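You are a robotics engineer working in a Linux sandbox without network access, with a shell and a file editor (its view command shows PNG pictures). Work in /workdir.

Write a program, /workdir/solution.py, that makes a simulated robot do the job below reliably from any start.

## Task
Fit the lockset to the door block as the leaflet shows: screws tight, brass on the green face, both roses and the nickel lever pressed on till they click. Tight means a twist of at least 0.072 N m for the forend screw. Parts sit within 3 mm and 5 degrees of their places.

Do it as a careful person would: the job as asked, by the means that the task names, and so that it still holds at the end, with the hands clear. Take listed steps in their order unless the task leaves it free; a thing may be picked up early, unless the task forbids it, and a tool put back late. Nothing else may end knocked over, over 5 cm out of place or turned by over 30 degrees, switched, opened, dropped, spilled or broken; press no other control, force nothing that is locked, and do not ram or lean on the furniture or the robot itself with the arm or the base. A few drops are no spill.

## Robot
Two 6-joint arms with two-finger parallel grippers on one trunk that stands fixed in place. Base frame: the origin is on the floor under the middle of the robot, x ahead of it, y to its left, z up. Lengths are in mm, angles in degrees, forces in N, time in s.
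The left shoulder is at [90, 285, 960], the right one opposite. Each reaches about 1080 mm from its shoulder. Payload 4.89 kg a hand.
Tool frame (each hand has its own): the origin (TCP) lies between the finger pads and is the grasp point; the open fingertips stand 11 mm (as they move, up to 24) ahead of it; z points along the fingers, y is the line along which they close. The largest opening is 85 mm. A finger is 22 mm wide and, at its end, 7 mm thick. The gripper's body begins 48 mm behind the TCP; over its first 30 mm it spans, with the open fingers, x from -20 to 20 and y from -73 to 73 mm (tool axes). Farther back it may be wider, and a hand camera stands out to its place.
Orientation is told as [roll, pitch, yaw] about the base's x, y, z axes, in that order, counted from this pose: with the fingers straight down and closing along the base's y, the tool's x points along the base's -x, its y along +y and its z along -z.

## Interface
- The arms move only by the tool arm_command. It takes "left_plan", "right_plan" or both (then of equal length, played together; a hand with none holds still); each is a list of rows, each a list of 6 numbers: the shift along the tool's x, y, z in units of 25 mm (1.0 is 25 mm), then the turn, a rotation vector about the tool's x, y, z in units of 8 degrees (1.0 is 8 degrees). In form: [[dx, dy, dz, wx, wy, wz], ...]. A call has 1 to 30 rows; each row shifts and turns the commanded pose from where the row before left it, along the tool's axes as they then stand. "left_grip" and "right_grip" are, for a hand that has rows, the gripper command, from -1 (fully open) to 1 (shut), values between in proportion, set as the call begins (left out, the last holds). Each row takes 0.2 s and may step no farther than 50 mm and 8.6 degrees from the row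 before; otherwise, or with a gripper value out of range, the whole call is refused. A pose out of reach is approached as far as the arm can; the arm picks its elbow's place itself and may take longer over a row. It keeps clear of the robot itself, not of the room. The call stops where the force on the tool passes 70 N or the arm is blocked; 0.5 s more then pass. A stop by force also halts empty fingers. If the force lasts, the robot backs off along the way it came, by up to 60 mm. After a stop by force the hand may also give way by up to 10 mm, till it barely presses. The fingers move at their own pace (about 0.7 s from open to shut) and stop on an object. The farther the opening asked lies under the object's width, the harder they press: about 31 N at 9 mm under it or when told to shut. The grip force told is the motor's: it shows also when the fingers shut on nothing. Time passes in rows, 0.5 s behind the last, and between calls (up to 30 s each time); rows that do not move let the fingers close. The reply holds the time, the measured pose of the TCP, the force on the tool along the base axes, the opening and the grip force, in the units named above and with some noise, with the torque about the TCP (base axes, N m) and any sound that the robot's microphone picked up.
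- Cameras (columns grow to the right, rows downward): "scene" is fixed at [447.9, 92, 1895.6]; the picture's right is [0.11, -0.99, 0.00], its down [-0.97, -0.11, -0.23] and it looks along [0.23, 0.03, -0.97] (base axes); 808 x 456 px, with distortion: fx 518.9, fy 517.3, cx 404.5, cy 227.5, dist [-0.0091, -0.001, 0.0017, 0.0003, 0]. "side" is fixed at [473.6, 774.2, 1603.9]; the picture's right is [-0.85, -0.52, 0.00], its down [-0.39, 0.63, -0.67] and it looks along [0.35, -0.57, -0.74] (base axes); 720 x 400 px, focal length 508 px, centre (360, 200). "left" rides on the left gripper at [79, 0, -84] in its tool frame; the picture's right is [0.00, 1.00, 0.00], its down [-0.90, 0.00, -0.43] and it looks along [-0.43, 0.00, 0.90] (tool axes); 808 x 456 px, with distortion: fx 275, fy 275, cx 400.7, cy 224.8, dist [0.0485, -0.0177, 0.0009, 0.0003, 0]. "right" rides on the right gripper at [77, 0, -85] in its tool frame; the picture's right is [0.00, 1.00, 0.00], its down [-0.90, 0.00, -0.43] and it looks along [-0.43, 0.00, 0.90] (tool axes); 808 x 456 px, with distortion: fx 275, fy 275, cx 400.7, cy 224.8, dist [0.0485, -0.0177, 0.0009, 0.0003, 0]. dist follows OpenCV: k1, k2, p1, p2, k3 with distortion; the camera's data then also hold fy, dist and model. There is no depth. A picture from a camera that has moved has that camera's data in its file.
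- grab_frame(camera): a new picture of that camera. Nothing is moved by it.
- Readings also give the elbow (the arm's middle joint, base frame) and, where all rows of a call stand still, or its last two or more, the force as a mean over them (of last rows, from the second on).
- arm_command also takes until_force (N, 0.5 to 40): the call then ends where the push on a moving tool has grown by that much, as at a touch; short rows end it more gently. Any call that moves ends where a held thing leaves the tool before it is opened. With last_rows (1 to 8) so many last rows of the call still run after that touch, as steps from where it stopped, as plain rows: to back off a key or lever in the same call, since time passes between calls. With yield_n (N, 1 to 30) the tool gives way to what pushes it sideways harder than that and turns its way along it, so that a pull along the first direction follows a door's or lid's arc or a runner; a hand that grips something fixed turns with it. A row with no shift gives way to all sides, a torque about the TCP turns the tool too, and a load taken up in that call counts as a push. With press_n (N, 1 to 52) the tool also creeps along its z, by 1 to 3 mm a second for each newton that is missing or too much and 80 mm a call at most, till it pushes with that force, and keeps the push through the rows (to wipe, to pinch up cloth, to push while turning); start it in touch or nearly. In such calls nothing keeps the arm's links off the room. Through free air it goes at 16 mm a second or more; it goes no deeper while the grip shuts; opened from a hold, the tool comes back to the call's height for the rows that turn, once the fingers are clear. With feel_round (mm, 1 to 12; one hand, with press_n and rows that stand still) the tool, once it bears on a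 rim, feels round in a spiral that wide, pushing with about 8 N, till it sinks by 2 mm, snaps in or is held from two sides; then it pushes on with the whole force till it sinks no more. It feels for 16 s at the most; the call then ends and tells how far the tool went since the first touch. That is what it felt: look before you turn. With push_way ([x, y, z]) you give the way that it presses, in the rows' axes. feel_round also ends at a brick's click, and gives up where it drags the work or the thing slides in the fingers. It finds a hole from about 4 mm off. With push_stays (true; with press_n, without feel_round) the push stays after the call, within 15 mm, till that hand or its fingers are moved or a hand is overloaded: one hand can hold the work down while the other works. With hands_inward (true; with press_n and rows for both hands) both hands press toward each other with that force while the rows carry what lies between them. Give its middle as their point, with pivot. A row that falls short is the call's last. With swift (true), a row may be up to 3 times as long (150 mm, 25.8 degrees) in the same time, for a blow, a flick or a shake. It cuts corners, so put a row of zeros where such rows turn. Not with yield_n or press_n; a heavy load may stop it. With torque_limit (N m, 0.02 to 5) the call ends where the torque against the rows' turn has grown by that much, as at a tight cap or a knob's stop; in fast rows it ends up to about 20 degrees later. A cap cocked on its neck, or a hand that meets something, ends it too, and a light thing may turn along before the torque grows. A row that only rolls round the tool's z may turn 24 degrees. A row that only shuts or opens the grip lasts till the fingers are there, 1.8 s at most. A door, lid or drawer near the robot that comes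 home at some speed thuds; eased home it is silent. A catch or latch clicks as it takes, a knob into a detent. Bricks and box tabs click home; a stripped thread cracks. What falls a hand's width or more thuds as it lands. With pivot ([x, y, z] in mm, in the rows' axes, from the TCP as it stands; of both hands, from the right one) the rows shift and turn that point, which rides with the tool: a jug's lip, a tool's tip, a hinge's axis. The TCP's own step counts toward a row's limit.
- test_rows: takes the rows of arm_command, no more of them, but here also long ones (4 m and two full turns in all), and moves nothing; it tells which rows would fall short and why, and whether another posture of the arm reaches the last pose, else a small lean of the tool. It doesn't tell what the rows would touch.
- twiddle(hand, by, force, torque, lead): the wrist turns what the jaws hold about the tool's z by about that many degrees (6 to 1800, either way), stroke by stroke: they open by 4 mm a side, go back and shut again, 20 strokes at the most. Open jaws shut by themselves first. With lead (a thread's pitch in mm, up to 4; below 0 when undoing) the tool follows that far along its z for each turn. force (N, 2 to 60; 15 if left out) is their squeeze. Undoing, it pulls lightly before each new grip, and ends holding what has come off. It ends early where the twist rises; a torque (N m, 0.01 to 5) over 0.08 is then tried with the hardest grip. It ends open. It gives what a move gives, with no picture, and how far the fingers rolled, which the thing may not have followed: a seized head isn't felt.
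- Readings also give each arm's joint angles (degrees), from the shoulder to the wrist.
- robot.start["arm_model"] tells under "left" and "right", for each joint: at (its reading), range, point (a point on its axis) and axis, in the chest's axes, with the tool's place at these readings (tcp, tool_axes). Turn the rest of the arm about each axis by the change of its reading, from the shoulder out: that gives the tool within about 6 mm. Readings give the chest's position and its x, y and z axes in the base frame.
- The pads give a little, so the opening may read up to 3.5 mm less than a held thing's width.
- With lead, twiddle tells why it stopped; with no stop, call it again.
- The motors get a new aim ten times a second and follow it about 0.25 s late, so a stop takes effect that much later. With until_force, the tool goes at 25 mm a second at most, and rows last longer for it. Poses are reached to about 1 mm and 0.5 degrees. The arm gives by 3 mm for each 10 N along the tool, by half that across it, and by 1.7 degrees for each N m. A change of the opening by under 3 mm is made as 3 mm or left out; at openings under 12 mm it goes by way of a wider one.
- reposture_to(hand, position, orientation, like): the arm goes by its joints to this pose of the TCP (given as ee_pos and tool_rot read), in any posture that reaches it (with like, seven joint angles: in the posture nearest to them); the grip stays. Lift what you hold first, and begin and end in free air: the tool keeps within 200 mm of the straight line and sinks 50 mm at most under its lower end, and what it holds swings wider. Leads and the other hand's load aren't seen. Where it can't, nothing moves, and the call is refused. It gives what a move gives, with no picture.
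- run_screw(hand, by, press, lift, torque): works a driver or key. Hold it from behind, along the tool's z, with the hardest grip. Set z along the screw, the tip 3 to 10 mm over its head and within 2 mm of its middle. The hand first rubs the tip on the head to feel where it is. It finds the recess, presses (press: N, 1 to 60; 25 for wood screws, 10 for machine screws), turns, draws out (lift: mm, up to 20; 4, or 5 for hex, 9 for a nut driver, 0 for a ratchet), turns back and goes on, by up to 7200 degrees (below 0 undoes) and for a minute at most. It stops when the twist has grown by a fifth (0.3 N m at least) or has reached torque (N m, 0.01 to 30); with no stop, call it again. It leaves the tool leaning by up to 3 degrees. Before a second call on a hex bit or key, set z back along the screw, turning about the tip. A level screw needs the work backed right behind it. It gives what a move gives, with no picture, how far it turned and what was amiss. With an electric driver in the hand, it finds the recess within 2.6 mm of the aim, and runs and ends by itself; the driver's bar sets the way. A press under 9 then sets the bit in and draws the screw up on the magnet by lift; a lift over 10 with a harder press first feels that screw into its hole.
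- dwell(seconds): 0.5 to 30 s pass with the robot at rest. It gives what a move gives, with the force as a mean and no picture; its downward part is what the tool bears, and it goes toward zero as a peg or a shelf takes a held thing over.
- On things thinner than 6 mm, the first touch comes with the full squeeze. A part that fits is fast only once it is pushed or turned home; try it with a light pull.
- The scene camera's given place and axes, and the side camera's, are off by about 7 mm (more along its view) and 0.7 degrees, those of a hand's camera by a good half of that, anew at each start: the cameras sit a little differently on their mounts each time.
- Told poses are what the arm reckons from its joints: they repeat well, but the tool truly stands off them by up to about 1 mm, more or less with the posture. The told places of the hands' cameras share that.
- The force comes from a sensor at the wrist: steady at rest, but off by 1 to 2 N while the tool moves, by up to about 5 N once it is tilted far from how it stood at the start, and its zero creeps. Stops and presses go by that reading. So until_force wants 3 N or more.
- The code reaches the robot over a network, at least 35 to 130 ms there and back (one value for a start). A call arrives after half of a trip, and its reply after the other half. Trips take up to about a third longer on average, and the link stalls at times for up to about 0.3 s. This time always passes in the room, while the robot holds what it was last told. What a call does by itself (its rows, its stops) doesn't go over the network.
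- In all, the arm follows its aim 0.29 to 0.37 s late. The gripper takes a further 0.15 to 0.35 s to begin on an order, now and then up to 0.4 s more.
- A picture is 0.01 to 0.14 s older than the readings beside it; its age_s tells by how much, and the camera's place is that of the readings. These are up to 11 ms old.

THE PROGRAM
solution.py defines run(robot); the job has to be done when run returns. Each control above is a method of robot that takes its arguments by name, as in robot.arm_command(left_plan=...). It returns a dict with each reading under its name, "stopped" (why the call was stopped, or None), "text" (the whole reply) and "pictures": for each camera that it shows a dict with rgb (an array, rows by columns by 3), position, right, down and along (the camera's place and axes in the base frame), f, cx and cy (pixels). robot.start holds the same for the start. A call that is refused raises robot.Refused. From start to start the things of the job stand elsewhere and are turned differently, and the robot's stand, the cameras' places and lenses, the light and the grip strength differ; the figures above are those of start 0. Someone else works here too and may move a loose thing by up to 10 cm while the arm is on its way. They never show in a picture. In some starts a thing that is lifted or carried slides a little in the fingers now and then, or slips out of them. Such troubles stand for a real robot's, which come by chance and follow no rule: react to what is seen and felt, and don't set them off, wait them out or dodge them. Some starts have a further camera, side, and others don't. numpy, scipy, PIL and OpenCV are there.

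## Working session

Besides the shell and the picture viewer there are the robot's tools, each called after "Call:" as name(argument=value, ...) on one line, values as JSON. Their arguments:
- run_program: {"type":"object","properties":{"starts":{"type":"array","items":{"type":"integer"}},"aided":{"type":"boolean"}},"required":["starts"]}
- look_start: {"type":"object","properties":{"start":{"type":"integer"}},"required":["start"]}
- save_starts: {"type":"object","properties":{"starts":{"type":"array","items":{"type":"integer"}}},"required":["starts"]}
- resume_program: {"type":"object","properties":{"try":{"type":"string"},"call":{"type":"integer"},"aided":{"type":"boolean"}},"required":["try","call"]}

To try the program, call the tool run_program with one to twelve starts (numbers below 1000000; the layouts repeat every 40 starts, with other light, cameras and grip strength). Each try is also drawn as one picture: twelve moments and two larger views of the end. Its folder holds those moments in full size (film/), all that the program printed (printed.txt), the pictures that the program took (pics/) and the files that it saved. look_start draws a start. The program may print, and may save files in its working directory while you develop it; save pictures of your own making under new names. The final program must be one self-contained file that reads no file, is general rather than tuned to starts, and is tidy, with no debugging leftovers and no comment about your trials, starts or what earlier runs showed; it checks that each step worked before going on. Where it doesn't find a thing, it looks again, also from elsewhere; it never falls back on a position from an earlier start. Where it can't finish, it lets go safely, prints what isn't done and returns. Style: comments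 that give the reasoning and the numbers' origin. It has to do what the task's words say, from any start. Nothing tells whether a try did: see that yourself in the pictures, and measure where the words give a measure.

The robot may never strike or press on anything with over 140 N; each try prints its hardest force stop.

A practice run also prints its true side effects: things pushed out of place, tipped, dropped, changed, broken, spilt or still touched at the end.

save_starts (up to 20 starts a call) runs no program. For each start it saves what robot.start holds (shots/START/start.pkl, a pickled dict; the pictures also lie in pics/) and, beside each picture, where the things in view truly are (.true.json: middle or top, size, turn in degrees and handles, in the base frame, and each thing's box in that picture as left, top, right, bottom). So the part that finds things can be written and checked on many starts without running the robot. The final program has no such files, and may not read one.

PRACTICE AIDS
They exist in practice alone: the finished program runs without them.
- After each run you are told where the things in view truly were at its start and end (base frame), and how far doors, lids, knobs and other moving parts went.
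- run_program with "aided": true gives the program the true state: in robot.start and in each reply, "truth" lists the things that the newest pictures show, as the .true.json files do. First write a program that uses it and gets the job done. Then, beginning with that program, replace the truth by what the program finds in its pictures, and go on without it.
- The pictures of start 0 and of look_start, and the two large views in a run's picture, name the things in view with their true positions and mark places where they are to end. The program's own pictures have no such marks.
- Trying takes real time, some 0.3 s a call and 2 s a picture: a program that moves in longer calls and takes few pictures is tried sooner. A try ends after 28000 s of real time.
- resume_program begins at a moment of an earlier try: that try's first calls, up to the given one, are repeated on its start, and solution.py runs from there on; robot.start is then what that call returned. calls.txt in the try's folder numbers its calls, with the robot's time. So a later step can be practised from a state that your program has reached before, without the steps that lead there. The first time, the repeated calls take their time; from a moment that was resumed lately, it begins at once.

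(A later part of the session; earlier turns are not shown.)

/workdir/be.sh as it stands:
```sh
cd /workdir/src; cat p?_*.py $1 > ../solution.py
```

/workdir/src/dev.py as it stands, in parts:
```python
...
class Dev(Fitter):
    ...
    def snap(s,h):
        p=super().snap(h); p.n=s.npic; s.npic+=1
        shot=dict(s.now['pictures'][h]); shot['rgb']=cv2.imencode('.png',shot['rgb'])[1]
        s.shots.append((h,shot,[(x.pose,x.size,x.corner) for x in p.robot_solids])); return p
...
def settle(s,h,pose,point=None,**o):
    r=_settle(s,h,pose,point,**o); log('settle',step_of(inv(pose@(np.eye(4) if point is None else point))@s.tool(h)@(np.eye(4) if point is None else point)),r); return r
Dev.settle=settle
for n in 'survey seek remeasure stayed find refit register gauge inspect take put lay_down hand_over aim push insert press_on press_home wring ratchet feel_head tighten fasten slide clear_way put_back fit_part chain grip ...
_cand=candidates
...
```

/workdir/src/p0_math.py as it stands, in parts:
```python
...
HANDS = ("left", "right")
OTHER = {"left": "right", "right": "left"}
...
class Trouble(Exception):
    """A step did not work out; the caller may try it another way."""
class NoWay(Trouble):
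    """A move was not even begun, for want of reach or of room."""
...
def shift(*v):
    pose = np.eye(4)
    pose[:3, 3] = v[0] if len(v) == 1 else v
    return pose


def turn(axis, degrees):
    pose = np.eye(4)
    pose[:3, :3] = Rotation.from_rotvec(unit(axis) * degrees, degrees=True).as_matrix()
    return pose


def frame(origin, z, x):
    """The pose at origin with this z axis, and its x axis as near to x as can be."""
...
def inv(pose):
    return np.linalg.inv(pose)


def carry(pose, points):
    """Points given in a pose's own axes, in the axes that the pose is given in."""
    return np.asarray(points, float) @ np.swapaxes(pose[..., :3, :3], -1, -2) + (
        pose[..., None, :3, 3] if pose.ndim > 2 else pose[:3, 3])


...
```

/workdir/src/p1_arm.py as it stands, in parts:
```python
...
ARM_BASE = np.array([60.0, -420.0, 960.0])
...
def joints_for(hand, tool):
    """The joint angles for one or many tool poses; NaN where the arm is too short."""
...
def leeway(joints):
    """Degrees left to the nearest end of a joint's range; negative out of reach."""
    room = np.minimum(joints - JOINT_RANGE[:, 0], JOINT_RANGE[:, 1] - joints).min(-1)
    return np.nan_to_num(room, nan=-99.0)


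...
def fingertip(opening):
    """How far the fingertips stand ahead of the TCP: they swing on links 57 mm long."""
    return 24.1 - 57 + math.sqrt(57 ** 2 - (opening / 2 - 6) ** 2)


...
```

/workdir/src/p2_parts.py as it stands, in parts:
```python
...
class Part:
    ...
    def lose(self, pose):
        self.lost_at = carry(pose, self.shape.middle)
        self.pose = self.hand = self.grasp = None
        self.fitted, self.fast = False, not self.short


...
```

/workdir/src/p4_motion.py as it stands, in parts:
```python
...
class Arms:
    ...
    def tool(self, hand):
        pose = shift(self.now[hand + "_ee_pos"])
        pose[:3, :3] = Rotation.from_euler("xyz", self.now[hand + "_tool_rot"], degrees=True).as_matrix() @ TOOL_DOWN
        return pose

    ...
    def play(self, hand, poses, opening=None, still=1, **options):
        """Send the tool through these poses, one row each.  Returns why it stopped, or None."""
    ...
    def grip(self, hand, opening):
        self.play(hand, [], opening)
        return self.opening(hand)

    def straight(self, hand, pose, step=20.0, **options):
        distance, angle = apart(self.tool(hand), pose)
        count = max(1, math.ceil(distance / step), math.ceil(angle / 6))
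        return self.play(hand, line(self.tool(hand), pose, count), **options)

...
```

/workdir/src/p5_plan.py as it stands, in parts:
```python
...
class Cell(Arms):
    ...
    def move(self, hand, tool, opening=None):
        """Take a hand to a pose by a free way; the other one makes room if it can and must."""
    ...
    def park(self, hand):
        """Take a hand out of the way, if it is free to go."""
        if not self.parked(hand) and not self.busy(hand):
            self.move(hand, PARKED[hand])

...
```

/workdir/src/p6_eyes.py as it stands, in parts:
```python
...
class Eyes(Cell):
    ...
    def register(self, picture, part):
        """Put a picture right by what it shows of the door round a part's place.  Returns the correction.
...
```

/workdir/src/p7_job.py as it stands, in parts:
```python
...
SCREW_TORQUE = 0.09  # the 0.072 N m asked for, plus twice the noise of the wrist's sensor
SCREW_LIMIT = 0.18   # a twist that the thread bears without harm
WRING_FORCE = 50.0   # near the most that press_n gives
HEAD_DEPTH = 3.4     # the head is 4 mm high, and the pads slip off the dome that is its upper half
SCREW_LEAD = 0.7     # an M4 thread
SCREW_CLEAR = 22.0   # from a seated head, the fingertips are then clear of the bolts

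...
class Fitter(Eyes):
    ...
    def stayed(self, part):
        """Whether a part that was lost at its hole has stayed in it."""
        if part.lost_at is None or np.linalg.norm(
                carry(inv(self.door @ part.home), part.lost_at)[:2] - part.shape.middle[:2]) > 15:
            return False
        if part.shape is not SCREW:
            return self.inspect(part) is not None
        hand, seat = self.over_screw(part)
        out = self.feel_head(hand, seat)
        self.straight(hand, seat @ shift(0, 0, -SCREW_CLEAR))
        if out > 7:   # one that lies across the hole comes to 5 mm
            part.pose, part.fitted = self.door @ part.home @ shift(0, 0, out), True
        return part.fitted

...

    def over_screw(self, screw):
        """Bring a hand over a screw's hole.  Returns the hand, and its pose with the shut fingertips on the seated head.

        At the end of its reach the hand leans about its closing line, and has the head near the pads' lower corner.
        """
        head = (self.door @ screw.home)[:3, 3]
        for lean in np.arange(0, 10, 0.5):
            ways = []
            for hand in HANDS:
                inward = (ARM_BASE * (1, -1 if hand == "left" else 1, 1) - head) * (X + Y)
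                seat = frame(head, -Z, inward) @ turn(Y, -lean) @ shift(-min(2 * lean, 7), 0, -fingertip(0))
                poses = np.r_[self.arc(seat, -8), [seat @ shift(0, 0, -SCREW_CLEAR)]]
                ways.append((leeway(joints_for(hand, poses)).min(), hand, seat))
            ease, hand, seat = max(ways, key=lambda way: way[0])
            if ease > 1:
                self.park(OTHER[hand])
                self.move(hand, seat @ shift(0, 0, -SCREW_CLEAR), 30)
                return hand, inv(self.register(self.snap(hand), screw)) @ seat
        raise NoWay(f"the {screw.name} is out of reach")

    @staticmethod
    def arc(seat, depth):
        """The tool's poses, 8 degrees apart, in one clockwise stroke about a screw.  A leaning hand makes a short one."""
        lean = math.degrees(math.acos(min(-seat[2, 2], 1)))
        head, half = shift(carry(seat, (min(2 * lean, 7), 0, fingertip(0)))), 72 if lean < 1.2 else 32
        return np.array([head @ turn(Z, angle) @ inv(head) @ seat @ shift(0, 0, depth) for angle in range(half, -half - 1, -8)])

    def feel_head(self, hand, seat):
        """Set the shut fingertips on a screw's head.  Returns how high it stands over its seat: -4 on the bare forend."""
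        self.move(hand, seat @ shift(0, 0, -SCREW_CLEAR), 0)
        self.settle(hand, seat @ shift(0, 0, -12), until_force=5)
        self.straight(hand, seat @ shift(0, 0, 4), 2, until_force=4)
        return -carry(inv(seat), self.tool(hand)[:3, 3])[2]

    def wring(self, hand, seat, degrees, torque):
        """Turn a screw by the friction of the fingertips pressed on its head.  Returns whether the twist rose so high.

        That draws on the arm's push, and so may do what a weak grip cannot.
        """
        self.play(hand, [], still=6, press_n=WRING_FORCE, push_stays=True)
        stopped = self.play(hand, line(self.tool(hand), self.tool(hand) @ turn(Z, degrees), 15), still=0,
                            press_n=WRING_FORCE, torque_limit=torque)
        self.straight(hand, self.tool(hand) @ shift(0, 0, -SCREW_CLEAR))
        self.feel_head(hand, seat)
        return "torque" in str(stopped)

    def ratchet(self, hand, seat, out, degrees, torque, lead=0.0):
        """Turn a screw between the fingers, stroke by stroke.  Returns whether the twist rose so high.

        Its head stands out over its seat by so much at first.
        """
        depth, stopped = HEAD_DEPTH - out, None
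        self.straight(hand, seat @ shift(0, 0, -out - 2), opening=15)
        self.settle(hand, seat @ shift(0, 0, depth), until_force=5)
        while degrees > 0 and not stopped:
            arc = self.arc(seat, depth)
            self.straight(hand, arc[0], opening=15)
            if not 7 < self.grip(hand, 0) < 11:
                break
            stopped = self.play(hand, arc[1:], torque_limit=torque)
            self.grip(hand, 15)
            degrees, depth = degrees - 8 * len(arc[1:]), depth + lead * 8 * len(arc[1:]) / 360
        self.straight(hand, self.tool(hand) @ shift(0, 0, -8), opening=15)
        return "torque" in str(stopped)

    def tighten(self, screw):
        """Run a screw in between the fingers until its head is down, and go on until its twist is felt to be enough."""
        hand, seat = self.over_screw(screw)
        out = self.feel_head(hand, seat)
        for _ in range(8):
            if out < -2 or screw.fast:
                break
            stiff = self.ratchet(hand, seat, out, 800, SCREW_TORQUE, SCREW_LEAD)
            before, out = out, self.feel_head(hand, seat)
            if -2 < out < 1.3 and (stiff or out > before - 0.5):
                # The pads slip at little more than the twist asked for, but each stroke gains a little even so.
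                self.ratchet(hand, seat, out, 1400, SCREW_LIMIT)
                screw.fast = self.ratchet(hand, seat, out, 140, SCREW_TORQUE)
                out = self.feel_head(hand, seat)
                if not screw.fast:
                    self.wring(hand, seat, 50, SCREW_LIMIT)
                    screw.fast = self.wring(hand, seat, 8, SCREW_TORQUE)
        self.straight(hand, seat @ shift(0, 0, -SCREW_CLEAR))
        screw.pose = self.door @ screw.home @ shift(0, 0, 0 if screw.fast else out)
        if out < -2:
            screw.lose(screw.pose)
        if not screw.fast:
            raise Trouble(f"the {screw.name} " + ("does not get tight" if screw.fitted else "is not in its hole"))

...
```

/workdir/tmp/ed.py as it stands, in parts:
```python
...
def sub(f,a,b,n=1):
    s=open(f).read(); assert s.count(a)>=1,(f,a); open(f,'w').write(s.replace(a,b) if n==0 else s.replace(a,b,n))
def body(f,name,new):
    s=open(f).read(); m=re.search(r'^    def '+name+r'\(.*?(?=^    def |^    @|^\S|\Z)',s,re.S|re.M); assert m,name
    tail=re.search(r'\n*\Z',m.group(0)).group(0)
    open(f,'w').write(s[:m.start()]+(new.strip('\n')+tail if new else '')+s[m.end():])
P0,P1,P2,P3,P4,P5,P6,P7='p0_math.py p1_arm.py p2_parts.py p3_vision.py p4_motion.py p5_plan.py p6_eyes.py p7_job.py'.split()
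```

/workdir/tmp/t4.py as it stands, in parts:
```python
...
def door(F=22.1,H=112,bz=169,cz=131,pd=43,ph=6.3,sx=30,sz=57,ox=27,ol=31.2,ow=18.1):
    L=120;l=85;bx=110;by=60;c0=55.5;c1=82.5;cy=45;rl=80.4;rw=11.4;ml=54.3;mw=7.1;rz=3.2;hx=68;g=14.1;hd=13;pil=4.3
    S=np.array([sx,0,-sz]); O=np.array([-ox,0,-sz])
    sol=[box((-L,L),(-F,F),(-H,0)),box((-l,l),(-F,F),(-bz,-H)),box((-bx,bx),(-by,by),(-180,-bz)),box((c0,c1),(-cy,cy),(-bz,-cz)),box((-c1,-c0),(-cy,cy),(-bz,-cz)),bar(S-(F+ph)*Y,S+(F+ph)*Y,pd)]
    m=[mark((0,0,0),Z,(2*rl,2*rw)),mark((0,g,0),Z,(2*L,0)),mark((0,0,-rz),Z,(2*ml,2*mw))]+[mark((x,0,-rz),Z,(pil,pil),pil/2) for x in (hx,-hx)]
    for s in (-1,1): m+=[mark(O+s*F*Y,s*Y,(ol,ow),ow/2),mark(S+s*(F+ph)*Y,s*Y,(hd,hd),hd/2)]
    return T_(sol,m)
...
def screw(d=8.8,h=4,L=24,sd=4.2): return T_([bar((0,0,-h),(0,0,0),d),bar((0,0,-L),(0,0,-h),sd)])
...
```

```bash
cd /workdir; cat tmp/ed.py; cat > tmp/e9.py <<'E'
from ed import *
import re
s=open(P7).read()
# drop wring
a=s.index("    def wring("); b=s.index("    def ratchet(")
s=s[:a]+s[b:]
s=s.replace("WRING_FORCE = 50.0   # near the most that press_n gives\n","")
open(P7,'w').write(s)
body(P7,'over_screw','''    def over_screw(self, screw):
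        """Bring a hand over a screw's hole.  Returns the hand, and its pose with the shut fingertips on the seated head.

        The fingers close across the door, which keeps them off the deadbolt.  At the end of its reach
        the hand leans about its closing line instead, and has the head near the pads' lower corner.
        """
        head, along = (self.door @ screw.home)[:3, 3], self.door[:3, 0]
        for lean in np.arange(0, 10, 0.5):
            ways = []
            for hand in HANDS:
                inward = (ARM_BASE * (1, -1 if hand == "left" else 1, 1) - head) * (X + Y)
                seat = (frame(head, -Z, inward if lean else along * (along @ inward)) @ turn(Y, -lean)
                        @ shift(-min(2 * lean, 7), 0, -fingertip(0)))
                poses = np.r_[self.arc(seat, -8), [seat @ shift(0, 0, -SCREW_CLEAR)]]
                ways.append((leeway(joints_for(hand, poses)).min(), hand, seat))
            ease, hand, seat = max(ways, key=lambda way: way[0])
            if ease > 1:
                self.park(OTHER[hand])
                self.move(hand, seat @ shift(0, 0, -SCREW_CLEAR), 30)
                return hand, inv(self.register(self.snap(hand), screw)) @ seat
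        raise NoWay(f"the {screw.name} is out of reach")
''')
body(P7,'arc','''    def arc(seat, depth):
        """The tool's poses in one clockwise stroke about a screw.  A longer one would bring a finger to the deadbolt."""
        lean = math.degrees(math.acos(min(-seat[2, 2], 1)))
        head = shift(carry(seat, (min(2 * lean, 7), 0, fingertip(0))))
        return np.array([head @ turn(Z, angle) @ inv(head) @ seat @ shift(0, 0, depth)
                         for angle in np.linspace(STROKE / 2, -STROKE / 2, 9)])
''')
body(P7,'ratchet','''    def ratchet(self, hand, seat, out, strokes, torque, lead=0.0):
        """Turn a screw between the fingers, stroke by stroke.  Returns whether the twist rose so high.

        Its head stands out over its seat by so much at first.
        """
        stopped = None
        self.straight(hand, seat @ shift(0, 0, -out - 2), opening=14)
        self.settle(hand, seat @ shift(0, 0, HEAD_DEPTH - out), until_force=5)
        for stroke in range(strokes):
            arc = self.arc(seat, HEAD_DEPTH - out + lead * stroke * STROKE / 360)
            if stopped or self.straight(hand, arc[0], until_force=15) or not 7 < self.grip(hand, 0) < 11:
                break
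            stopped = self.play(hand, arc[1:], torque_limit=torque)
            self.grip(hand, 14)
        self.straight(hand, self.tool(hand) @ shift(0, 0, -8), opening=14)
        return "torque" in str(stopped)
''')
body(P7,'tighten','''    def tighten(self, screw):
        """Run a screw in between the fingers until its head is down, and go on until its twist is felt to be enough."""
        hand, seat = self.over_screw(screw)
        out = self.feel_head(hand, seat)
        for rounds in range(8):   # the thread's six turns take three of them
            if out < -2 or screw.fast:
                break
            stiff = self.ratchet(hand, seat, out, 13, SCREW_TORQUE, SCREW_LEAD)
            before, out = out, self.feel_head(hand, seat)
            if -2 < out < 1.3 and (stiff or out > before - 0.5):
                # The pads slip at little more than the twist asked for, but each stroke gains a little even so.
                # After many such strokes, half the margin will do for a weak grip.
                self.ratchet(hand, seat, out, 16, SCREW_LIMIT)
                screw.fast = self.ratchet(hand, seat, out, 3, SCREW_TORQUE - 0.009 * (rounds > 3))
                out = self.feel_head(hand, seat)
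        self.straight(hand, seat @ shift(0, 0, -SCREW_CLEAR))
        screw.pose = self.door @ screw.home @ shift(0, 0, 0 if screw.fast else out)
        if out < -2:
            screw.lose(screw.pose)
        if not screw.fast:
            raise Trouble(f"the {screw.name} " + ("does not get tight" if screw.fitted else "is not in its hole"))
''')
sub(P7,"SCREW_CLEAR = 22.0 ","STROKE = 64.0        # degrees, in eight rows\nSCREW_CLEAR = 22.0 ")
sub('/workdir/src/dev.py',"press_home wring ratchet","press_home ratchet")
E
cd tmp && python e9.py && cd .. && sed -n '/def over_screw/,/def feel_head/p' src/p7_job.py; sh be.sh dev.py; python -c "import solution"
```

```text
import re,os
os.chdir('/workdir/src')
def sub(f,a,b,n=1):
    s=open(f).read(); assert s.count(a)>=1,(f,a); open(f,'w').write(s.replace(a,b) if n==0 else s.replace(a,b,n))
def body(f,name,new):
    s=open(f).read(); m=re.search(r'^    def '+name+r'\(.*?(?=^    def |^    @|^\S|\Z)',s,re.S|re.M); assert m,name
    tail=re.search(r'\n*\Z',m.group(0)).group(0)
    open(f,'w').write(s[:m.start()]+(new.strip('\n')+tail if new else '')+s[m.end():])
P0,P1,P2,P3,P4,P5,P6,P7='p0_math.py p1_arm.py p2_parts.py p3_vision.py p4_motion.py p5_plan.py p6_eyes.py p7_job.py'.split()
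    def over_screw(self, screw):
        """Bring a hand over a screw's hole.  Returns the hand, and its pose with the shut fingertips on the seated head.

        The fingers close across the door, which keeps them off the deadbolt.  At the end of its reach
        the hand leans about its closing line instead, and has the head near the pads' lower corner.
        """
        head, along = (self.door @ screw.home)[:3, 3], self.door[:3, 0]
        for lean in np.arange(0, 10, 0.5):
            ways = []
            for hand in HANDS:
                inward = (ARM_BASE * (1, -1 if hand == "left" else 1, 1) - head) * (X + Y)
                seat = (frame(head, -Z, inward if lean else along * (along @ inward)) @ turn(Y, -lean)
                        @ shift(-min(2 * lean, 7), 0, -fingertip(0)))
                poses = np.r_[self.arc(seat, -8), [seat @ shift(0, 0, -SCREW_CLEAR)]]
                ways.append((leeway(joints_for(hand, poses)).min(), hand, seat))
            ease, hand, seat = max(ways, key=lambda way: way[0])
            if ease > 1:
                self.park(OTHER[hand])
                self.move(hand, seat @ shift(0, 0, -SCREW_CLEAR), 30)
                return hand, inv(self.register(self.snap(hand), screw)) @ seat
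        raise NoWay(f"the {screw.name} is out of reach")

    @staticmethod
    def arc(seat, depth):
        """The tool's poses in one clockwise stroke about a screw.  A longer one would bring a finger to the deadbolt."""
        lean = math.degrees(math.acos(min(-seat[2, 2], 1)))
        head = shift(carry(seat, (min(2 * lean, 7), 0, fingertip(0))))
        return np.array([head @ turn(Z, angle) @ inv(head) @ seat @ shift(0, 0, depth)
                         for angle in np.linspace(STROKE / 2, -STROKE / 2, 9)])

    def feel_head(self, hand, seat):
```

Call:
run_program(starts=[8,23,0,29], aided=true)

```text
start 8: the program ran to its end; ended at 2297 s after 989 calls; force stops 0; side effects: lk drivers power was pushed out of place; picture: runs/053_start8/film.png
truly, at the start (base frame, mm): mortise lock middle [917.0, 208.0, 780.0], turned -105.0 degrees; brass lever middle [726.0, 224.0, 729.0], turned -30.0 degrees; thumbturn cylinder middle [782.0, -110.0, 757.0], turned -6.0 degrees; forend screw middle [983.0, -86.0, 723.0], turned -53.0 degrees; forend screw middle [771.0, -282.0, 723.0], turned -149.0 degrees; brass rose middle [784.0, 414.0, 725.0], turned 147.0 degrees; nickel rose middle [637.0, -73.0, 725.0], turned -145.0 degrees; nickel lever middle [760.0, -370.0, 729.0], turned -77.0 degrees; electric cross screwdriver middle [863.0, -278.0, 879.0], turned -94.0 degrees; cross screwdriver middle [859.0, -362.0, 821.0], turned -94.0 degrees; way bar (green end pushed in: it drives in; red: o middle [859.0, -278.0, 828.0], slid to 5.0 (shut -5.0, open 5.0); electric cross screwdriver shaft middle [864.0, -278.0, 775.0], turned to -0.0 degrees (shut 0.0, open 360.0); tool block middle [862.0, -321.0, 755.0], turned -94.0 degrees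; drilled block middle [730.0, -150.0, 729.0], turned -90.0 degrees
truly, at the end (base frame, mm): mortise lock middle [820.0, 30.0, 869.0], turned -90.0 degrees; brass lever middle [850.0, 47.0, 797.0], turned -89.0 degrees; thumbturn cylinder middle [792.0, 17.0, 842.0], turned 90.0 degrees; forend screw middle [752.0, 30.0, 892.0], turned 132.0 degrees; forend screw middle [888.0, 30.0, 892.0], turned -170.0 degrees; brass rose middle [850.0, 57.0, 843.0], turned 180.0 degrees; nickel rose middle [850.0, 3.0, 843.0], turned -180.0 degrees; nickel lever middle [849.0, -31.0, 797.0], turned -169.0 degrees
truly, parts that move: way bar (green end pushed in: it drives in; red: o slides from -5 (shut) to 5 (open) mm: 5 at the start, 3 to 5 on the way, 5 at the end; electric cross screwdriver shaft turns from 0 (shut) to 360 (open) degrees: -0 at the start, -252.4 to -0 on the way, -252.4 at the end
Trouble: the right hand got no proper hold of the near forend screw.
Trouble: no hand can get at the near forend screw.
Trouble: no hand can get at the near forend screw.
Trouble: the thumbturn cylinder has slipped out of the right hand.
Trouble: no hand can get at the nickel lever.
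Trouble: the nickel lever has slipped out of the left hand.
Trouble: the right hand got no proper hold of the nickel lever.
LEFT [] time 2296.9 calls 988 pics 149 cpu 161
OFF [] grip 37.6

start 23: the program ran to its end; ended at 1617 s after 746 calls; force stops 1, the hardest at 70 N; side effects: none; picture: runs/053_start23/film.png
truly, at the start (base frame, mm): mortise lock middle [920.0, 152.0, 780.0], turned -83.0 degrees; brass lever middle [753.0, 251.0, 729.0], turned -1.0 degrees; thumbturn cylinder middle [810.0, -224.0, 757.0], turned 134.0 degrees; forend screw middle [995.0, -45.0, 723.0], turned -39.0 degrees; forend screw middle [699.0, 80.0, 723.0], turned -162.0 degrees; brass rose middle [876.0, 338.0, 725.0], turned 48.0 degrees; nickel rose middle [820.0, -130.0, 725.0], turned 134.0 degrees; nickel lever middle [748.0, -400.0, 729.0], turned -117.0 degrees
truly, at the end (base frame, mm): mortise lock middle [820.0, -20.0, 869.0], turned -90.0 degrees; brass lever middle [850.0, -3.0, 797.0], turned -110.0 degrees; thumbturn cylinder middle [793.0, -33.0, 842.0], turned -90.0 degrees; forend screw middle [888.0, -20.0, 892.0], turned -131.0 degrees; forend screw middle [752.0, -20.0, 892.0], turned 124.0 degrees; brass rose middle [850.0, 7.0, 843.0], turned 0.0 degrees; nickel rose middle [850.0, -47.0, 842.0], turned 0.0 degrees; nickel lever middle [850.0, -81.0, 797.0], turned -2.0 degrees
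truly, parts that move: way bar (green end pushed in: it drives in; red: o slides from -5 (shut) to 5 (open) mm: 5 at the start, 5 to 5 on the way, 5 at the end; electric cross screwdriver shaft turns from 0 (shut) to 360 (open) degrees: -0 at the start, -0 to -0 on the way, -0 at the end
LEFT [] time 1616.9 calls 745 pics 73 cpu 54
OFF [] grip 36.6

start 0: the program ran to its end; ended at 1815 s after 815 calls; force stops 0; side effects: none; picture: runs/053_start0/film.png
truly, at the start (base frame, mm): mortise lock middle [842.0, 338.0, 780.0], turned -79.0 degrees; brass lever middle [664.0, 379.0, 729.0], turned 12.0 degrees; thumbturn cylinder middle [620.0, 72.0, 757.0], turned 157.0 degrees; forend screw middle [749.0, -122.0, 723.0], turned -146.0 degrees; forend screw middle [746.0, 236.0, 723.0], turned 109.0 degrees; brass rose middle [661.0, 219.0, 725.0], turned -175.0 degrees; nickel rose middle [882.0, 12.0, 725.0], turned 80.0 degrees; nickel lever middle [690.0, -228.0, 729.0], turned -52.0 degrees; drilled block middle [680.0, -50.0, 729.0], turned -90.0 degrees; electric cross screwdriver middle [918.0, -172.0, 879.0], turned -69.0 degrees
truly, at the end (base frame, mm): mortise lock middle [770.0, 130.0, 869.0], turned -90.0 degrees; brass lever middle [800.0, 147.0, 797.0], turned -105.0 degrees; thumbturn cylinder middle [743.0, 117.0, 842.0], turned -90.0 degrees; forend screw middle [838.0, 130.0, 892.0], turned -170.0 degrees; forend screw middle [702.0, 130.0, 892.0], turned -34.0 degrees; brass rose middle [800.0, 157.0, 843.0], turned 0.0 degrees; nickel rose middle [800.0, 103.0, 843.0], turned 0.0 degrees; nickel lever middle [800.0, 69.0, 797.0], turned -1.0 degrees
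truly, parts that move: way bar (green end pushed in: it drives in; red: o slides from -5 (shut) to 5 (open) mm: 5 at the start, 5 to 5 on the way, 5 at the end; electric cross screwdriver shaft turns from 0 (shut) to 360 (open) degrees: -0 at the start, -0 to -0 on the way, -0 at the end
Trouble: the left hand got no proper hold of the near forend screw.
LEFT [] time 1814.4 calls 814 pics 80 cpu 56
OFF [] grip 31.7

start 29: the program ran to its end; ended at 2753 s after 1263 calls; force stops 0; side effects: none; picture: runs/053_start29/film.png
truly, at the start (base frame, mm): mortise lock middle [892.0, 269.0, 780.0], turned -99.0 degrees; brass lever middle [717.0, 349.0, 729.0], turned -5.0 degrees; thumbturn cylinder middle [695.0, 132.0, 757.0], turned -130.0 degrees; forend screw middle [983.0, 42.0, 723.0], turned 148.0 degrees; forend screw middle [716.0, 205.0, 723.0], turned 84.0 degrees; brass rose middle [981.0, 162.0, 725.0], turned -161.0 degrees; nickel rose middle [893.0, 174.0, 725.0], turned -167.0 degrees; nickel lever middle [841.0, -295.0, 729.0], turned -127.0 degrees; drilled block middle [730.0, -100.0, 729.0], turned -90.0 degrees
truly, at the end (base frame, mm): mortise lock middle [820.0, 80.0, 869.0], turned -90.0 degrees; brass lever middle [851.0, 97.0, 797.0], turned -82.0 degrees; thumbturn cylinder middle [793.0, 67.0, 842.0], turned 90.0 degrees; forend screw middle [888.0, 80.0, 892.0], turned -164.0 degrees; forend screw middle [752.0, 80.0, 892.0], turned 139.0 degrees; brass rose middle [850.0, 107.0, 843.0], turned 0.0 degrees; nickel rose middle [850.0, 53.0, 843.0], turned 0.0 degrees; nickel lever middle [850.0, 19.0, 797.0], turned -178.0 degrees
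truly, parts that move: way bar (green end pushed in: it drives in; red: o slides from -5 (shut) to 5 (open) mm: 5 at the start, 5 to 5 on the way, 5 at the end; electric cross screwdriver shaft turns from 0 (shut) to 360 (open) degrees: -0 at the start, -0 to -0 on the way, -0 at the end
Trouble: the far forend screw does not get tight.
Trouble: the near forend screw does not get tight.
Trouble: the nickel rose is not so held that it can be put home.
LEFT [] time 2752.9 calls 1262 pics 92 cpu 58
OFF [] grip 32.6
```

```bash
cd /workdir; for r in 8 23 0 29; do echo == $r; grep -E 'ratchet|feel_head' runs/053_start$r/log.txt | sed -E 's/ +/ /g; s/feel_head (left|right) \[[^]]*\]/fh/; s/ratchet/R/; s/^ ?[0-9]+ [0-9]+ //' | tr '\n' ';' | cut -c1-3000; echo; done; grep -m3 'hardest' runs/053_start23/log.txt | cut -c1-300
```

```text
== 8
fh = 5.8;R 5.8 13 0.1 0.7 = False g 36.8 [126.0];fh = 4.0;R 4.0 13 0.1 0.7 = False g 37.3 [27.0];fh = 1.9;R 1.9 13 0.1 0.7 = True g 36.7 [-158.0];fh = 0.7;R 0.7 16 0.2 = False g 37.1 [-170.0];R 0.7 3 0.1 = True g 36.7 [-170.0];fh = 0.9;fh = 5.4;R 5.4 13 0.1 0.7 = False g 36.9 [52.0];fh = 3.5;R 3.5 13 0.1 0.7 = False g 36.7 [-60.0];fh = 1.5;R 1.5 13 0.1 0.7 = True g 36.8 [140.0];fh = 0.5;R 0.5 16 0.2 = False g 11.1 [132.0];R 0.5 3 0.1 = True g 37.3 [132.0];fh = 0.5;

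== 23
fh = 5.0;R 5.0 13 0.1 0.7 = False g 35.8 [157.0];fh = 3.1;R 3.1 13 0.1 0.7 = False g 36.0 [48.0];fh = 1.4;R 1.4 13 0.1 0.7 = True g 27.3 [-110.0];fh = 0.3;R 0.3 16 0.2 = False g 36.3 [-131.0];R 0.3 3 0.1 = True g 36.2 [-131.0];fh = 0.2;fh = 4.9;R 4.9 13 0.1 0.7 = False g 36.3 [51.0];fh = 3.2;R 3.2 13 0.1 0.7 = False g 36.0 [-64.0];fh = 1.3;R 1.3 13 0.1 0.7 = True g 36.4 [139.0];fh = -0.0;R -0.0 16 0.2 = False g 36.5 [124.0];R -0.0 3 0.1 = True g 36.3 [124.0];fh = 0.2;

== 0
fh = 3.7;R 3.7 13 0.1 0.7 = False g 30.5 [116.0];fh = 2.0;R 2.0 13 0.1 0.7 = False g 31.3 [20.0];fh = 0.3;R 0.3 13 0.1 0.7 = True g 30.8 [-157.0];fh = -1.0;R -1.0 16 0.2 = False g 30.9 [-170.0];R -1.0 3 0.1 = True g 31.4 [-170.0];fh = -0.8;fh = 4.6;R 4.6 13 0.1 0.7 = False g 31.2 [-119.0];fh = 2.7;R 2.7 13 0.1 0.7 = False g 31.0 [141.0];fh = 0.9;R 0.9 13 0.1 0.7 = True g 30.8 [-23.0];fh = -0.5;R -0.5 16 0.2 = False g 30.7 [-34.0];R -0.5 3 0.1 = True g 31.1 [-34.0];fh = -0.3;

== 29
fh = 5.0;R 5.0 13 0.1 0.7 = False g 31.9 [-161.0];fh = 4.4;R 4.4 13 0.1 0.7 = False g 31.9 [10.0];fh = 3.8;R 3.8 13 0.1 0.7 = False g 32.0 [-170.0];fh = 3.5;R 3.5 13 0.1 0.7 = False g 32.1 [39.0];fh = 3.1;R 3.1 13 0.1 0.7 = False g 31.7 [174.0];fh = 2.5;R 2.5 13 0.1 0.7 = False g 32.2 [-54.0];fh = 2.1;R 2.1 13 0.1 0.7 = False g 32.1 [117.0];fh = 1.5;R 1.5 13 0.1 0.7 = False g 31.9 [54.0];fh = 1.4;fh = 1.5;R 1.5 13 0.1 0.7 = False g 32.1 [-161.0];fh = 0.9;R 0.9 13 0.1 0.7 = False g 31.4 [-50.0];fh = 0.4;R 0.4 16 0.2 = False g 31.6 [-164.0];R 0.4 3 0.1 = True g 32.3 [-164.0];fh = 0.3;fh = 4.7;R 4.7 13 0.1 0.7 = False g 32.1 [87.0];fh = 4.8;R 4.8 13 0.1 0.7 = False g 32.2 [-117.0];fh = 4.3;R 4.3 13 0.1 0.7 = False g 31.8 [39.0];fh = 3.7;R 3.7 13 0.1 0.7 = False g 32.2 [82.0];fh = 3.1;R 3.1 13 0.1 0.7 = False g 32.4 [-135.0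];fh = 2.6;R 2.6 13 0.1 0.7 = False g 32.0 [-51.0];fh = 1.9;R 1.9 13 0.1 0.7 = False g 31.9 [132.0];fh = 1.6;R 1.6 13 0.1 0.7 = False g 31.7 [-33.0];fh = 1.3;R 1.3 16 0.2 = False g 31.7 [-154.0];R 1.3 3 0.1 = False g 31.8 [28.0];fh = 0.7;fh = 0.9;R 0.9 13 0.1 0.7 = False g 31.9 [-34.0];fh = 0.5;R 0.5 16 0.2 = False g 31.7 [139.0];R 0.5 3 0.1 = True g 32.3 [139.0];fh = 0.1;

 558   1214    * r [751.8 -21.4 924.1] F [0.3, 1.4, 5.2] T -0.04 op 14.3 stops so far: 1, the hardest at 70 N | stopped in row 12 (right hand): the force on the tool passed its limit at 70 N (the readings are from after the stop); the commanded pose is now the measured one
 559   1215    * r [751.7 -21.6 931. ] F [0.6, 0.4, -0.2] T -0.03 op 14.3 stops so far: 1, the hardest at 70 N
 561   1217    * r [752.1 -20.3 929.1] F [0.6, 0.0, 0.6] T -0.02 op 14.3 stops so far: 1, the hardest at 70 N
```

View /workdir/runs/053_start8/film.png

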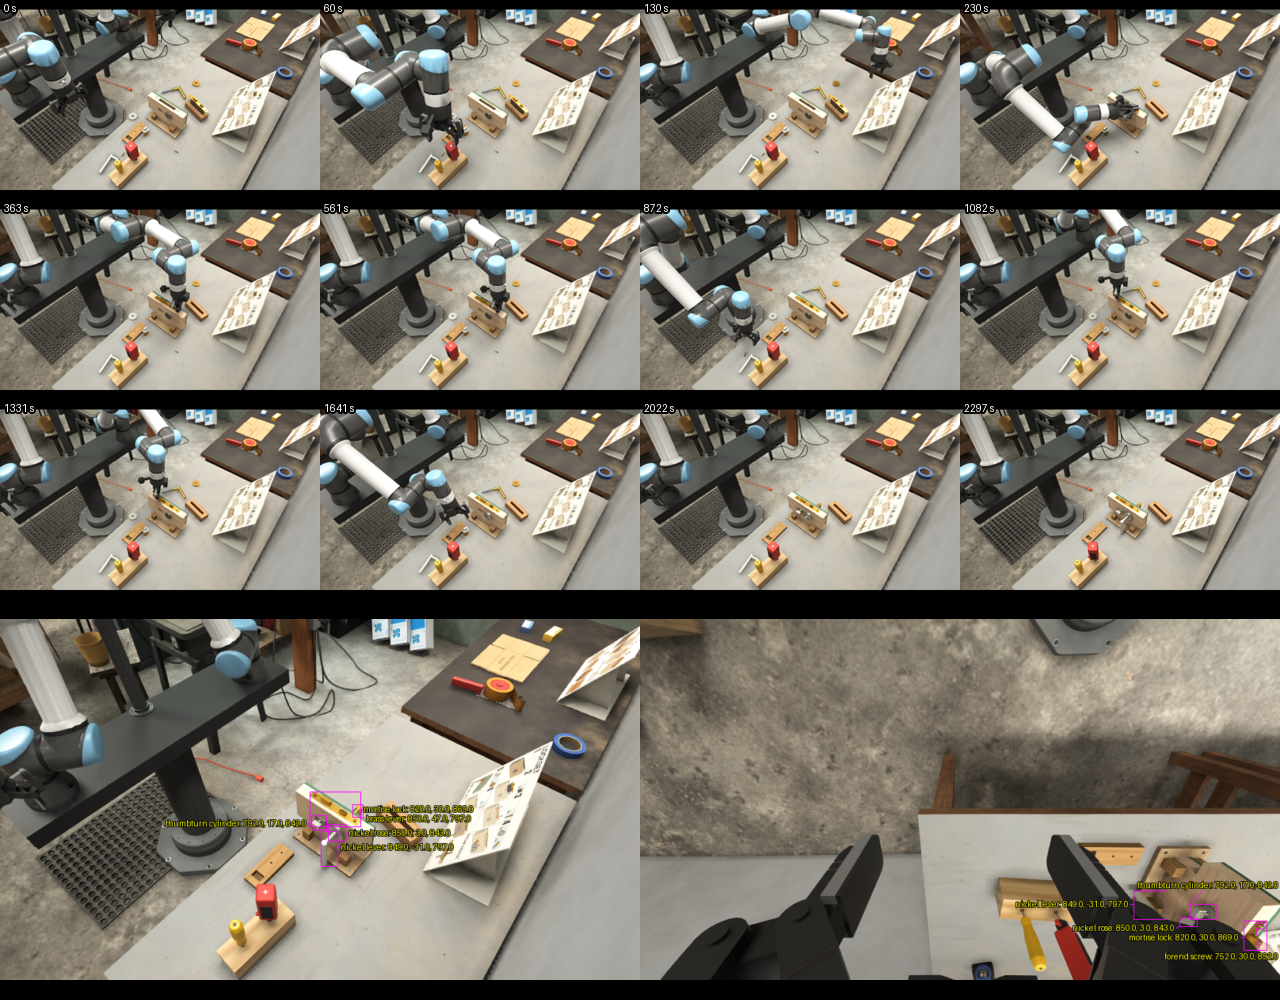

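```bash
cd /workdir; W=190 ./lg 053_start8 840 990 | grep -v -E 'chain' | head -90; grep -E 'reg |settle|grip|\*' runs/053_start29/log.txt | awk '$1>95 && $1<175' | sed -E 's/ +/ /g' | cut -c1-150 | head -30
```

```text
 841 1926 remeasure [1055.6 359.7 773.9] [pic95l pic96l] Fit([1110.8 337. 728. ] 0.61 n122) tilt 90.1 E[317.1 749.1 -1.2]
 845 1938 remeasure [996.2 524.2 727.4] [pic97l pic98l] Fit([1049.8 461.8 727.7] 0.57 n130) tilt 89.8 E[337.2 809.6 -1. ]
 845 1938 seek nickel lever 9 None 
 853 1961 remeasure [1055.1 437.9 773.7] [pic101l pic102l] Fit([1110.8 334.8 728.1] 0.61 n126) tilt 90.1 E[317.2 747. -1.1]
 857 1971 remeasure [1079.9 217.9 775.1] [pic103l pic104l] Fit([1079.1 218.6 775.2] 0.43 n302) tilt 176.5 E[322.3 544.4 16.6]
 861 1979 remeasure [1021.6 174.8 729. ] [pic105l pic106l] Fit([1115.4 167.3 729.1] 0.41 n163) tilt 90.0 E[321.8 579.5 0.1]
 861 1979 seek nickel lever 17 None 
 872 2015 remeasure [778.3 -320.8 729.5] [pic110r pic111r] Fit([778.1 -320.1 729.6] 0.62 n206) tilt 89.8 E[-0.1 -0.5 0.8]
 877 2033 remeasure [1133. 134.4 728.2] [pic112l pic113l] Fit([1132.9 136.2 728.7] 0.58 n141) tilt 90.0 E[339.3 548.3 -0.2]
 881 2046 remeasure [1096.4 240. 768.5] [pic114l pic115l] Fit([1099.1 237.6 765.3] 0.53 n287) tilt 150.1 E[318.9 651.8 13.5]
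 881 2046 seek nickel lever 26 None 
 881 2046 > take nickel lever right G(w18 z[0.0, -1.0, 0.0] f0) [778.1 -320.1 729.6]
 884 2056 refit drilled block c82 [pic116r] Fit([730.2 -149.9 719.9] 0.96 n123) E[0.2 0.1 -0.1]
 884 2056 refit nickel lever c83 [pic116r] Fit([778.2 -320.3 729.8] 0.80 n182) E[0.5 -0.9 0.1]
 888 2062 > hand_over nickel lever left G(w19 z[0.0, 0.0, -1.0] f0) [796.1 -125.1 879.5]
 890 2066 gauge c84 [pic117r] 0.84 n171 step [-0.5 0.3 0.4 -0.2 0.4 -0.5] rel [-36.8 -55.1 122.7 87.1 -75.9 4.1] E[-0.2 -0.4 -0.2]
 893 2072 gauge c85 [pic118r pic119l] 0.69 n277 step [-0. -0.3 -0.3 0.6 -0.1 0.4] rel [-36.5 -54.9 122.6 87.4 -76.4 4.7] E[0. -0.3 -0.3]
 898 2079 > hand_over nickel lever right G(w19 z[1.0, 0.0, 0.0] f1) [758.1 104. 886.9]
 899 2086 !! SLIP? left [777.8 170.2 915.3] door [-42.7 140.1 15.3] the held thing left the tool; the commanded pose is now the measured one thud ['stopped in row 30 (left hand): the held ']
 899 2086 ! hand_over the nickel lever has slipped out of the left hand
 899 2086 ! fit_part the nickel lever has slipped out of the left hand
 899 2086 > fit_part nickel lever
 899 2086 stayed nickel lever = False
 899 2086 > find nickel lever
 907 2107 refit slotted block c86 [pic120r pic121l pic122l] Fit([942.2 206.1 720.2] 0.92 n404) E[0.2 0.1 0.2]
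 907 2107 refit drilled block c87 [pic120r pic121l pic122l] Fit([730.1 -150.3 720. ] 0.98 n8) E[0.1 -0.2 -0. ]
 911 2118 remeasure [819.2 178.7 730.4] [pic123l pic124l] Fit([820. 178.9 729.1] 0.68 n246) tilt 90.1 E[1. -0. -0.2]
 915 2128 remeasure [761.1 206.8 730.4] [pic125l pic126l] Fit([819.3 178.3 728.1] 0.69 n231) tilt 89.7 E[0.4 -0.5 -1.1]
 920 2143 remeasure [1114.8 133. 729.3] [pic127l pic128l] Fit([1132.6 136.1 729.7] 0.56 n141) tilt 90.0 E[322. -34.7 0.7]
 920 2143 seek nickel lever 9 None 
 928 2166 remeasure [761.3 207.5 728.3] [pic131l pic132l] Fit([819.4 178.7 728.3] 0.67 n243) tilt 90.0 E[0.4 -0.2 -1.1]
 932 2174 remeasure [1020. 270.3 768.3] [pic133l pic134l] Fit([1120.6 242.6 729.2] 0.59 n140) tilt 90.0 E[309.9 71.8 0.2]
 932 2174 seek nickel lever 15 None 
 932 2174 > take nickel lever left G(w19 z[0.42, 0.91, 0.0] f0) [819.3 178.3 728.1]
 934 2178 refit slotted block c88 [pic135l] Fit([942.9 206.8 720.1] 0.99 n52) E[0.9 0.8 0.1]
 934 2178 refit nickel lever c89 [pic135l] Fit([822. 179.1 728.1] 0.63 n99) E[3.3 0.5 -1.1]
 938 2186 > hand_over nickel lever right G(w19 z[0.94, 0.0, -0.34] f1) [754. -184. 884.]
 940 2191 gauge c90 [pic136l] 0.63 n79 step [1. -3.1 -2.3 -0.1 -1.4 0.1] rel [-39.9 -96.7 178.8 13.7 -29. -9.5] E[-10.2 4.8 2.5]
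 943 2195 gauge c91 [pic137l pic138r] 0.76 n180 step [0.1 -2.9 2.3 -0.4 1.6 5.5] rel [-34.4 -72.8 190.5 18. -24.7 -28.4] E[0. 0. -0.7]
 945 2199 * r [778.6 -227.1 915.4] F [-0.3, 0.5, 1.9] T 0.02 op 34.5 TOUCH
 946 2201 ! hand_over the right hand got no proper hold of the nickel lever
 946 2201 ! fit_part the right hand got no proper hold of the nickel lever
 946 2201 > fit_part nickel lever
 946 2201 > hand_over nickel lever right G(w19 z[1.0, 0.0, 0.0] f1) [782.6 -208.8 924.2]
 949 2207 gauge c92 [pic139l] 0.83 n78 step [-1.2 -4.4 -0.2 -0.1 -0.2 2.1] rel [-83.8 -70.4 202.5 56.3 -3. -13.7] E[0.2 1. 0.8]
 952 2213 gauge c93 [pic140l pic141r] 0.71 n195 step [-0.4 -0.2 0.2 0.5 0.3 0.7] rel [-83.9 -70.6 202.6 56.8 -3.2 -13. ] E[0.3 0.8 0.7]
 957 2221 > insert nickel lever
 961 2227 gauge c96 [pic142l pic143r] 0.75 n277 step [1.9 0.9 1.1 0.2 -0. 1.7] rel [2.8 2.1 37.6 0.6 -0.5 1.6] E[1.6 0.2 -1. ]
 963 2234 > press_on brass lever left 40.0
 965 2241 * l [851.1 142.8 852. ] F [-1.4, -0.6, 2.0] T 0.14 op 0.0 TOUCH
 966 2244 * l [852. 142. 853.1] F [-6.0, 39.2, 2.5] T 0.0 op 0.0 
 970 2251 * r [849.4 -43.9 856.3] F [-2.7, -2.6, 0.9] T -0.02 op 18.8 TOUCH
 970 2251 push nickel lever [850.2 -2.7 844.1] 8 = 2.4
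 971 2252 * r [849.3 -42.2 855.9] F [-6.0, -22.0, 1.2] T -0.01 op 18.8 heard: snap
 971 2252 push nickel lever [850.2 -2.7 844.1] 24.0 = 0.9
 980 2270 inspect c99 0.9 0.66 n292 E[1.5 0.4 0.5] [[849.0, -31.0, 797.0]]
 981 2277 > put_back
 983 2283 refit slotted block c100 [pic146l] Fit([942.7 206.9 719.9] 0.98 n106) E[0.7 0.9 -0.1]
 983 2283 > fit_part thumbturn cylinder
 987 2291 inspect c103 0.5 0.64 n256 E[1.5 -0.5 1. ] [[792.0, 17.0, 842.0]]
 98 262 settle [ 0.2 0.3 -0.4 -0.3 0.1 0.1] None
 99 264 * r [ 698. -262.8 745.1] F [0.5, 0.0, 1.0] T 0.02 op 16.7 stopped in row 7 (right hand): TOUCH
 101 267 grip right 0 = 8.7
 106 277 reg c21 pic32l 0.89 n728 [ 0.1 -0.7 -0.7 -0.1 -0.3 0.4]
 106 277 reg c22 pic33r 0.84 n286 [-0.6 0. -0.1 0. -0.2 -0.1]
 110 286 settle [0.2 0. 0.7 0.3 0.2 0.1] None
 112 290 grip right 16.8 = 16.7
 116 302 reg c24 pic34l 0.80 n999 [-0.9 -0.1 -0.1 -0.1 -0.2 -0. ]
 118 305 settle [-0.2 0.1 -0.1 -0.2 0. -0.3] None
 119 307 * l [890.6 80.2 932.8] F [0.5, 0.4, 0.6] T 0.0 op 0.0 stopped in row 7 (left hand): TOUCH
 121 310 settle [-0.2 -0.3 0.1 -0.2 0. 0.2] None
 123 313 grip left 0 = 8.7
 125 318 grip left 14 = 13.7
 127 322 grip left 0 = 8.7
 129 326 grip left 14 = 13.7
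 131 331 grip left 0 = 8.7
 133 335 grip left 14 = 14.1
 135 339 grip left 0 = 8.7
 137 344 grip left 14 = 13.7
 139 348 grip left 0 = 8.7
 141 352 grip left 14 = 13.7
 143 357 grip left 0 = 8.7
 145 361 grip left 14 = 14.1
 147 366 grip left 0 = 8.7
 149 371 grip left 14 = 13.7
 151 375 grip left 0 = 8.7
 153 381 grip left 14 = 14.4
 155 385 grip left 0 = 8.7
 157 390 grip left 14 = 13.7
 158 393 * l [889.5 82.3 928.2] F [0.4, -2.5, 0.2] T 0.01 op 14.1 stopped in row 9 (left hand): TOUCH
```

```bash
cd /workdir; ls runs/053_start8 runs/053_start8/film; ls runs/053_start8/pics | head -8; W=190 ./lg 053_start8 790 841 | cut -c1-170; grep -E 'feel_head|reg ' runs/053_start29/log.txt | sed -E 's/ +/ /g' | awk '$1>520 && $1<720' | head
```

```text
runs/053_start8:
calls.txt
dump.pkl
film
film.png
log.txt
pics
printed.txt
solution.py
state345.pkl
state367.pkl
state377.pkl
state391.pkl
state48.pkl
state674.pkl
state70.pkl
state702.pkl
state709.pkl
state740.pkl
state767.pkl
state826.pkl
state899.pkl
state983.pkl

runs/053_start8/film:
00_0s.png
01_60s.png
02_130s.png
03_230s.png
04_363s.png
05_561s.png
06_872s.png
07_1082s.png
08_1331s.png
09_1641s.png
10_2022s.png
11_2297s.png
000_left.json
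000_left.png
000_right.json
000_right.png
000_scene.json
000_scene.png
000_side.json
000_side.png
 792 1804 gauge c73 [pic81l pic82r] 0.81 n463 step [-0.2 -0.9 -1.4 0.9 -0.1 0.3] rel [-27. 98.8 269.8 -109.7 -105.9 13. ] E[0.6 0.7 0.7]
 797 1812 chain 10.3 rl
 797 1812 > hand_over brass lever left G(w19 z[1.0, 0.0, 0.0] f1) [695. -206.6 849.7]
 800 1822 gauge c74 [pic83r] 0.63 n243 step [-2.2 -0.5 0.7 -1.1 -0.2 0.1] rel [-9.1 156.4 -269.9 146.5 -58.5 -15.4] E[-5.5 -3.3 -2.4]
 804 1830 gauge c75 [pic84r pic85l] 0.78 n457 step [-0.5 4.4 -1.3 5.2 -1.6 -0.1] rel [-11.7 152.2 -266.8 152.9 -61.3 -13.2] E[0.1 -0.2 1.4]
 809 1838 chain 22.0 l
 809 1838 > insert brass lever
 815 1857 gauge c78 [pic86r pic87l] 0.82 n417 step [3.3 -0. -0.1 0.2 -3.6 0.2] rel [1.4 -0.3 101.2 0.3 -3.5 -0.2] E[0.9 0.7 -0.8]
 819 1872 push brass lever [850.5 62.2 843. ] 8 = 0.1
 820 1874 push brass lever [850.5 62.2 843. ] 14 = 0.0
 826 1886 inspect c81 0.4 0.87 n218 E[0.5 1.1 0.5] [[850.0, 46.0, 797.0]]
 826 1886 > fit_part nickel lever
 826 1886 chain -inf 
 826 1886 ! fit_part no hand can get at the nickel lever
 826 1886 > fit_part nickel lever
 826 1886 stayed nickel lever = False
 826 1886 > find nickel lever
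 837 1918 remeasure [1047.4 483.6 727.6] [pic93l pic94l] Fit([1137.8 495.1 729.5] 0.57 n82) tilt 90.0 E[328.5 887.6 0.4]
 841 1926 remeasure [1055.6 359.7 773.9] [pic95l pic96l] Fit([1110.8 337. 728. ] 0.61 n122) tilt 90.1 E[317.1 749.1 -1.2]
 530 1154 reg c29 pic37r 0.83 n464 [-0. 0.4 -0.3 -0.2 -0.2 -0.2]
 530 1154 reg c30 pic38l 0.84 n308 [-0.4 -0.1 -0.9 -0. -0.2 -0.1]
 539 1173 reg c32 pic39l 0.89 n660 [-0.6 -0.1 -0.1 0. 0. 0. ]
 542 1178 feel_head left [752.3 80.9 927.8] = 4.7
 601 1303 feel_head left [752.3 80.9 927.8] = 4.8
 622 1344 feel_head left [752.3 80.9 927.8] = 4.3
 662 1427 feel_head left [752.3 80.9 927.8] = 3.7
```

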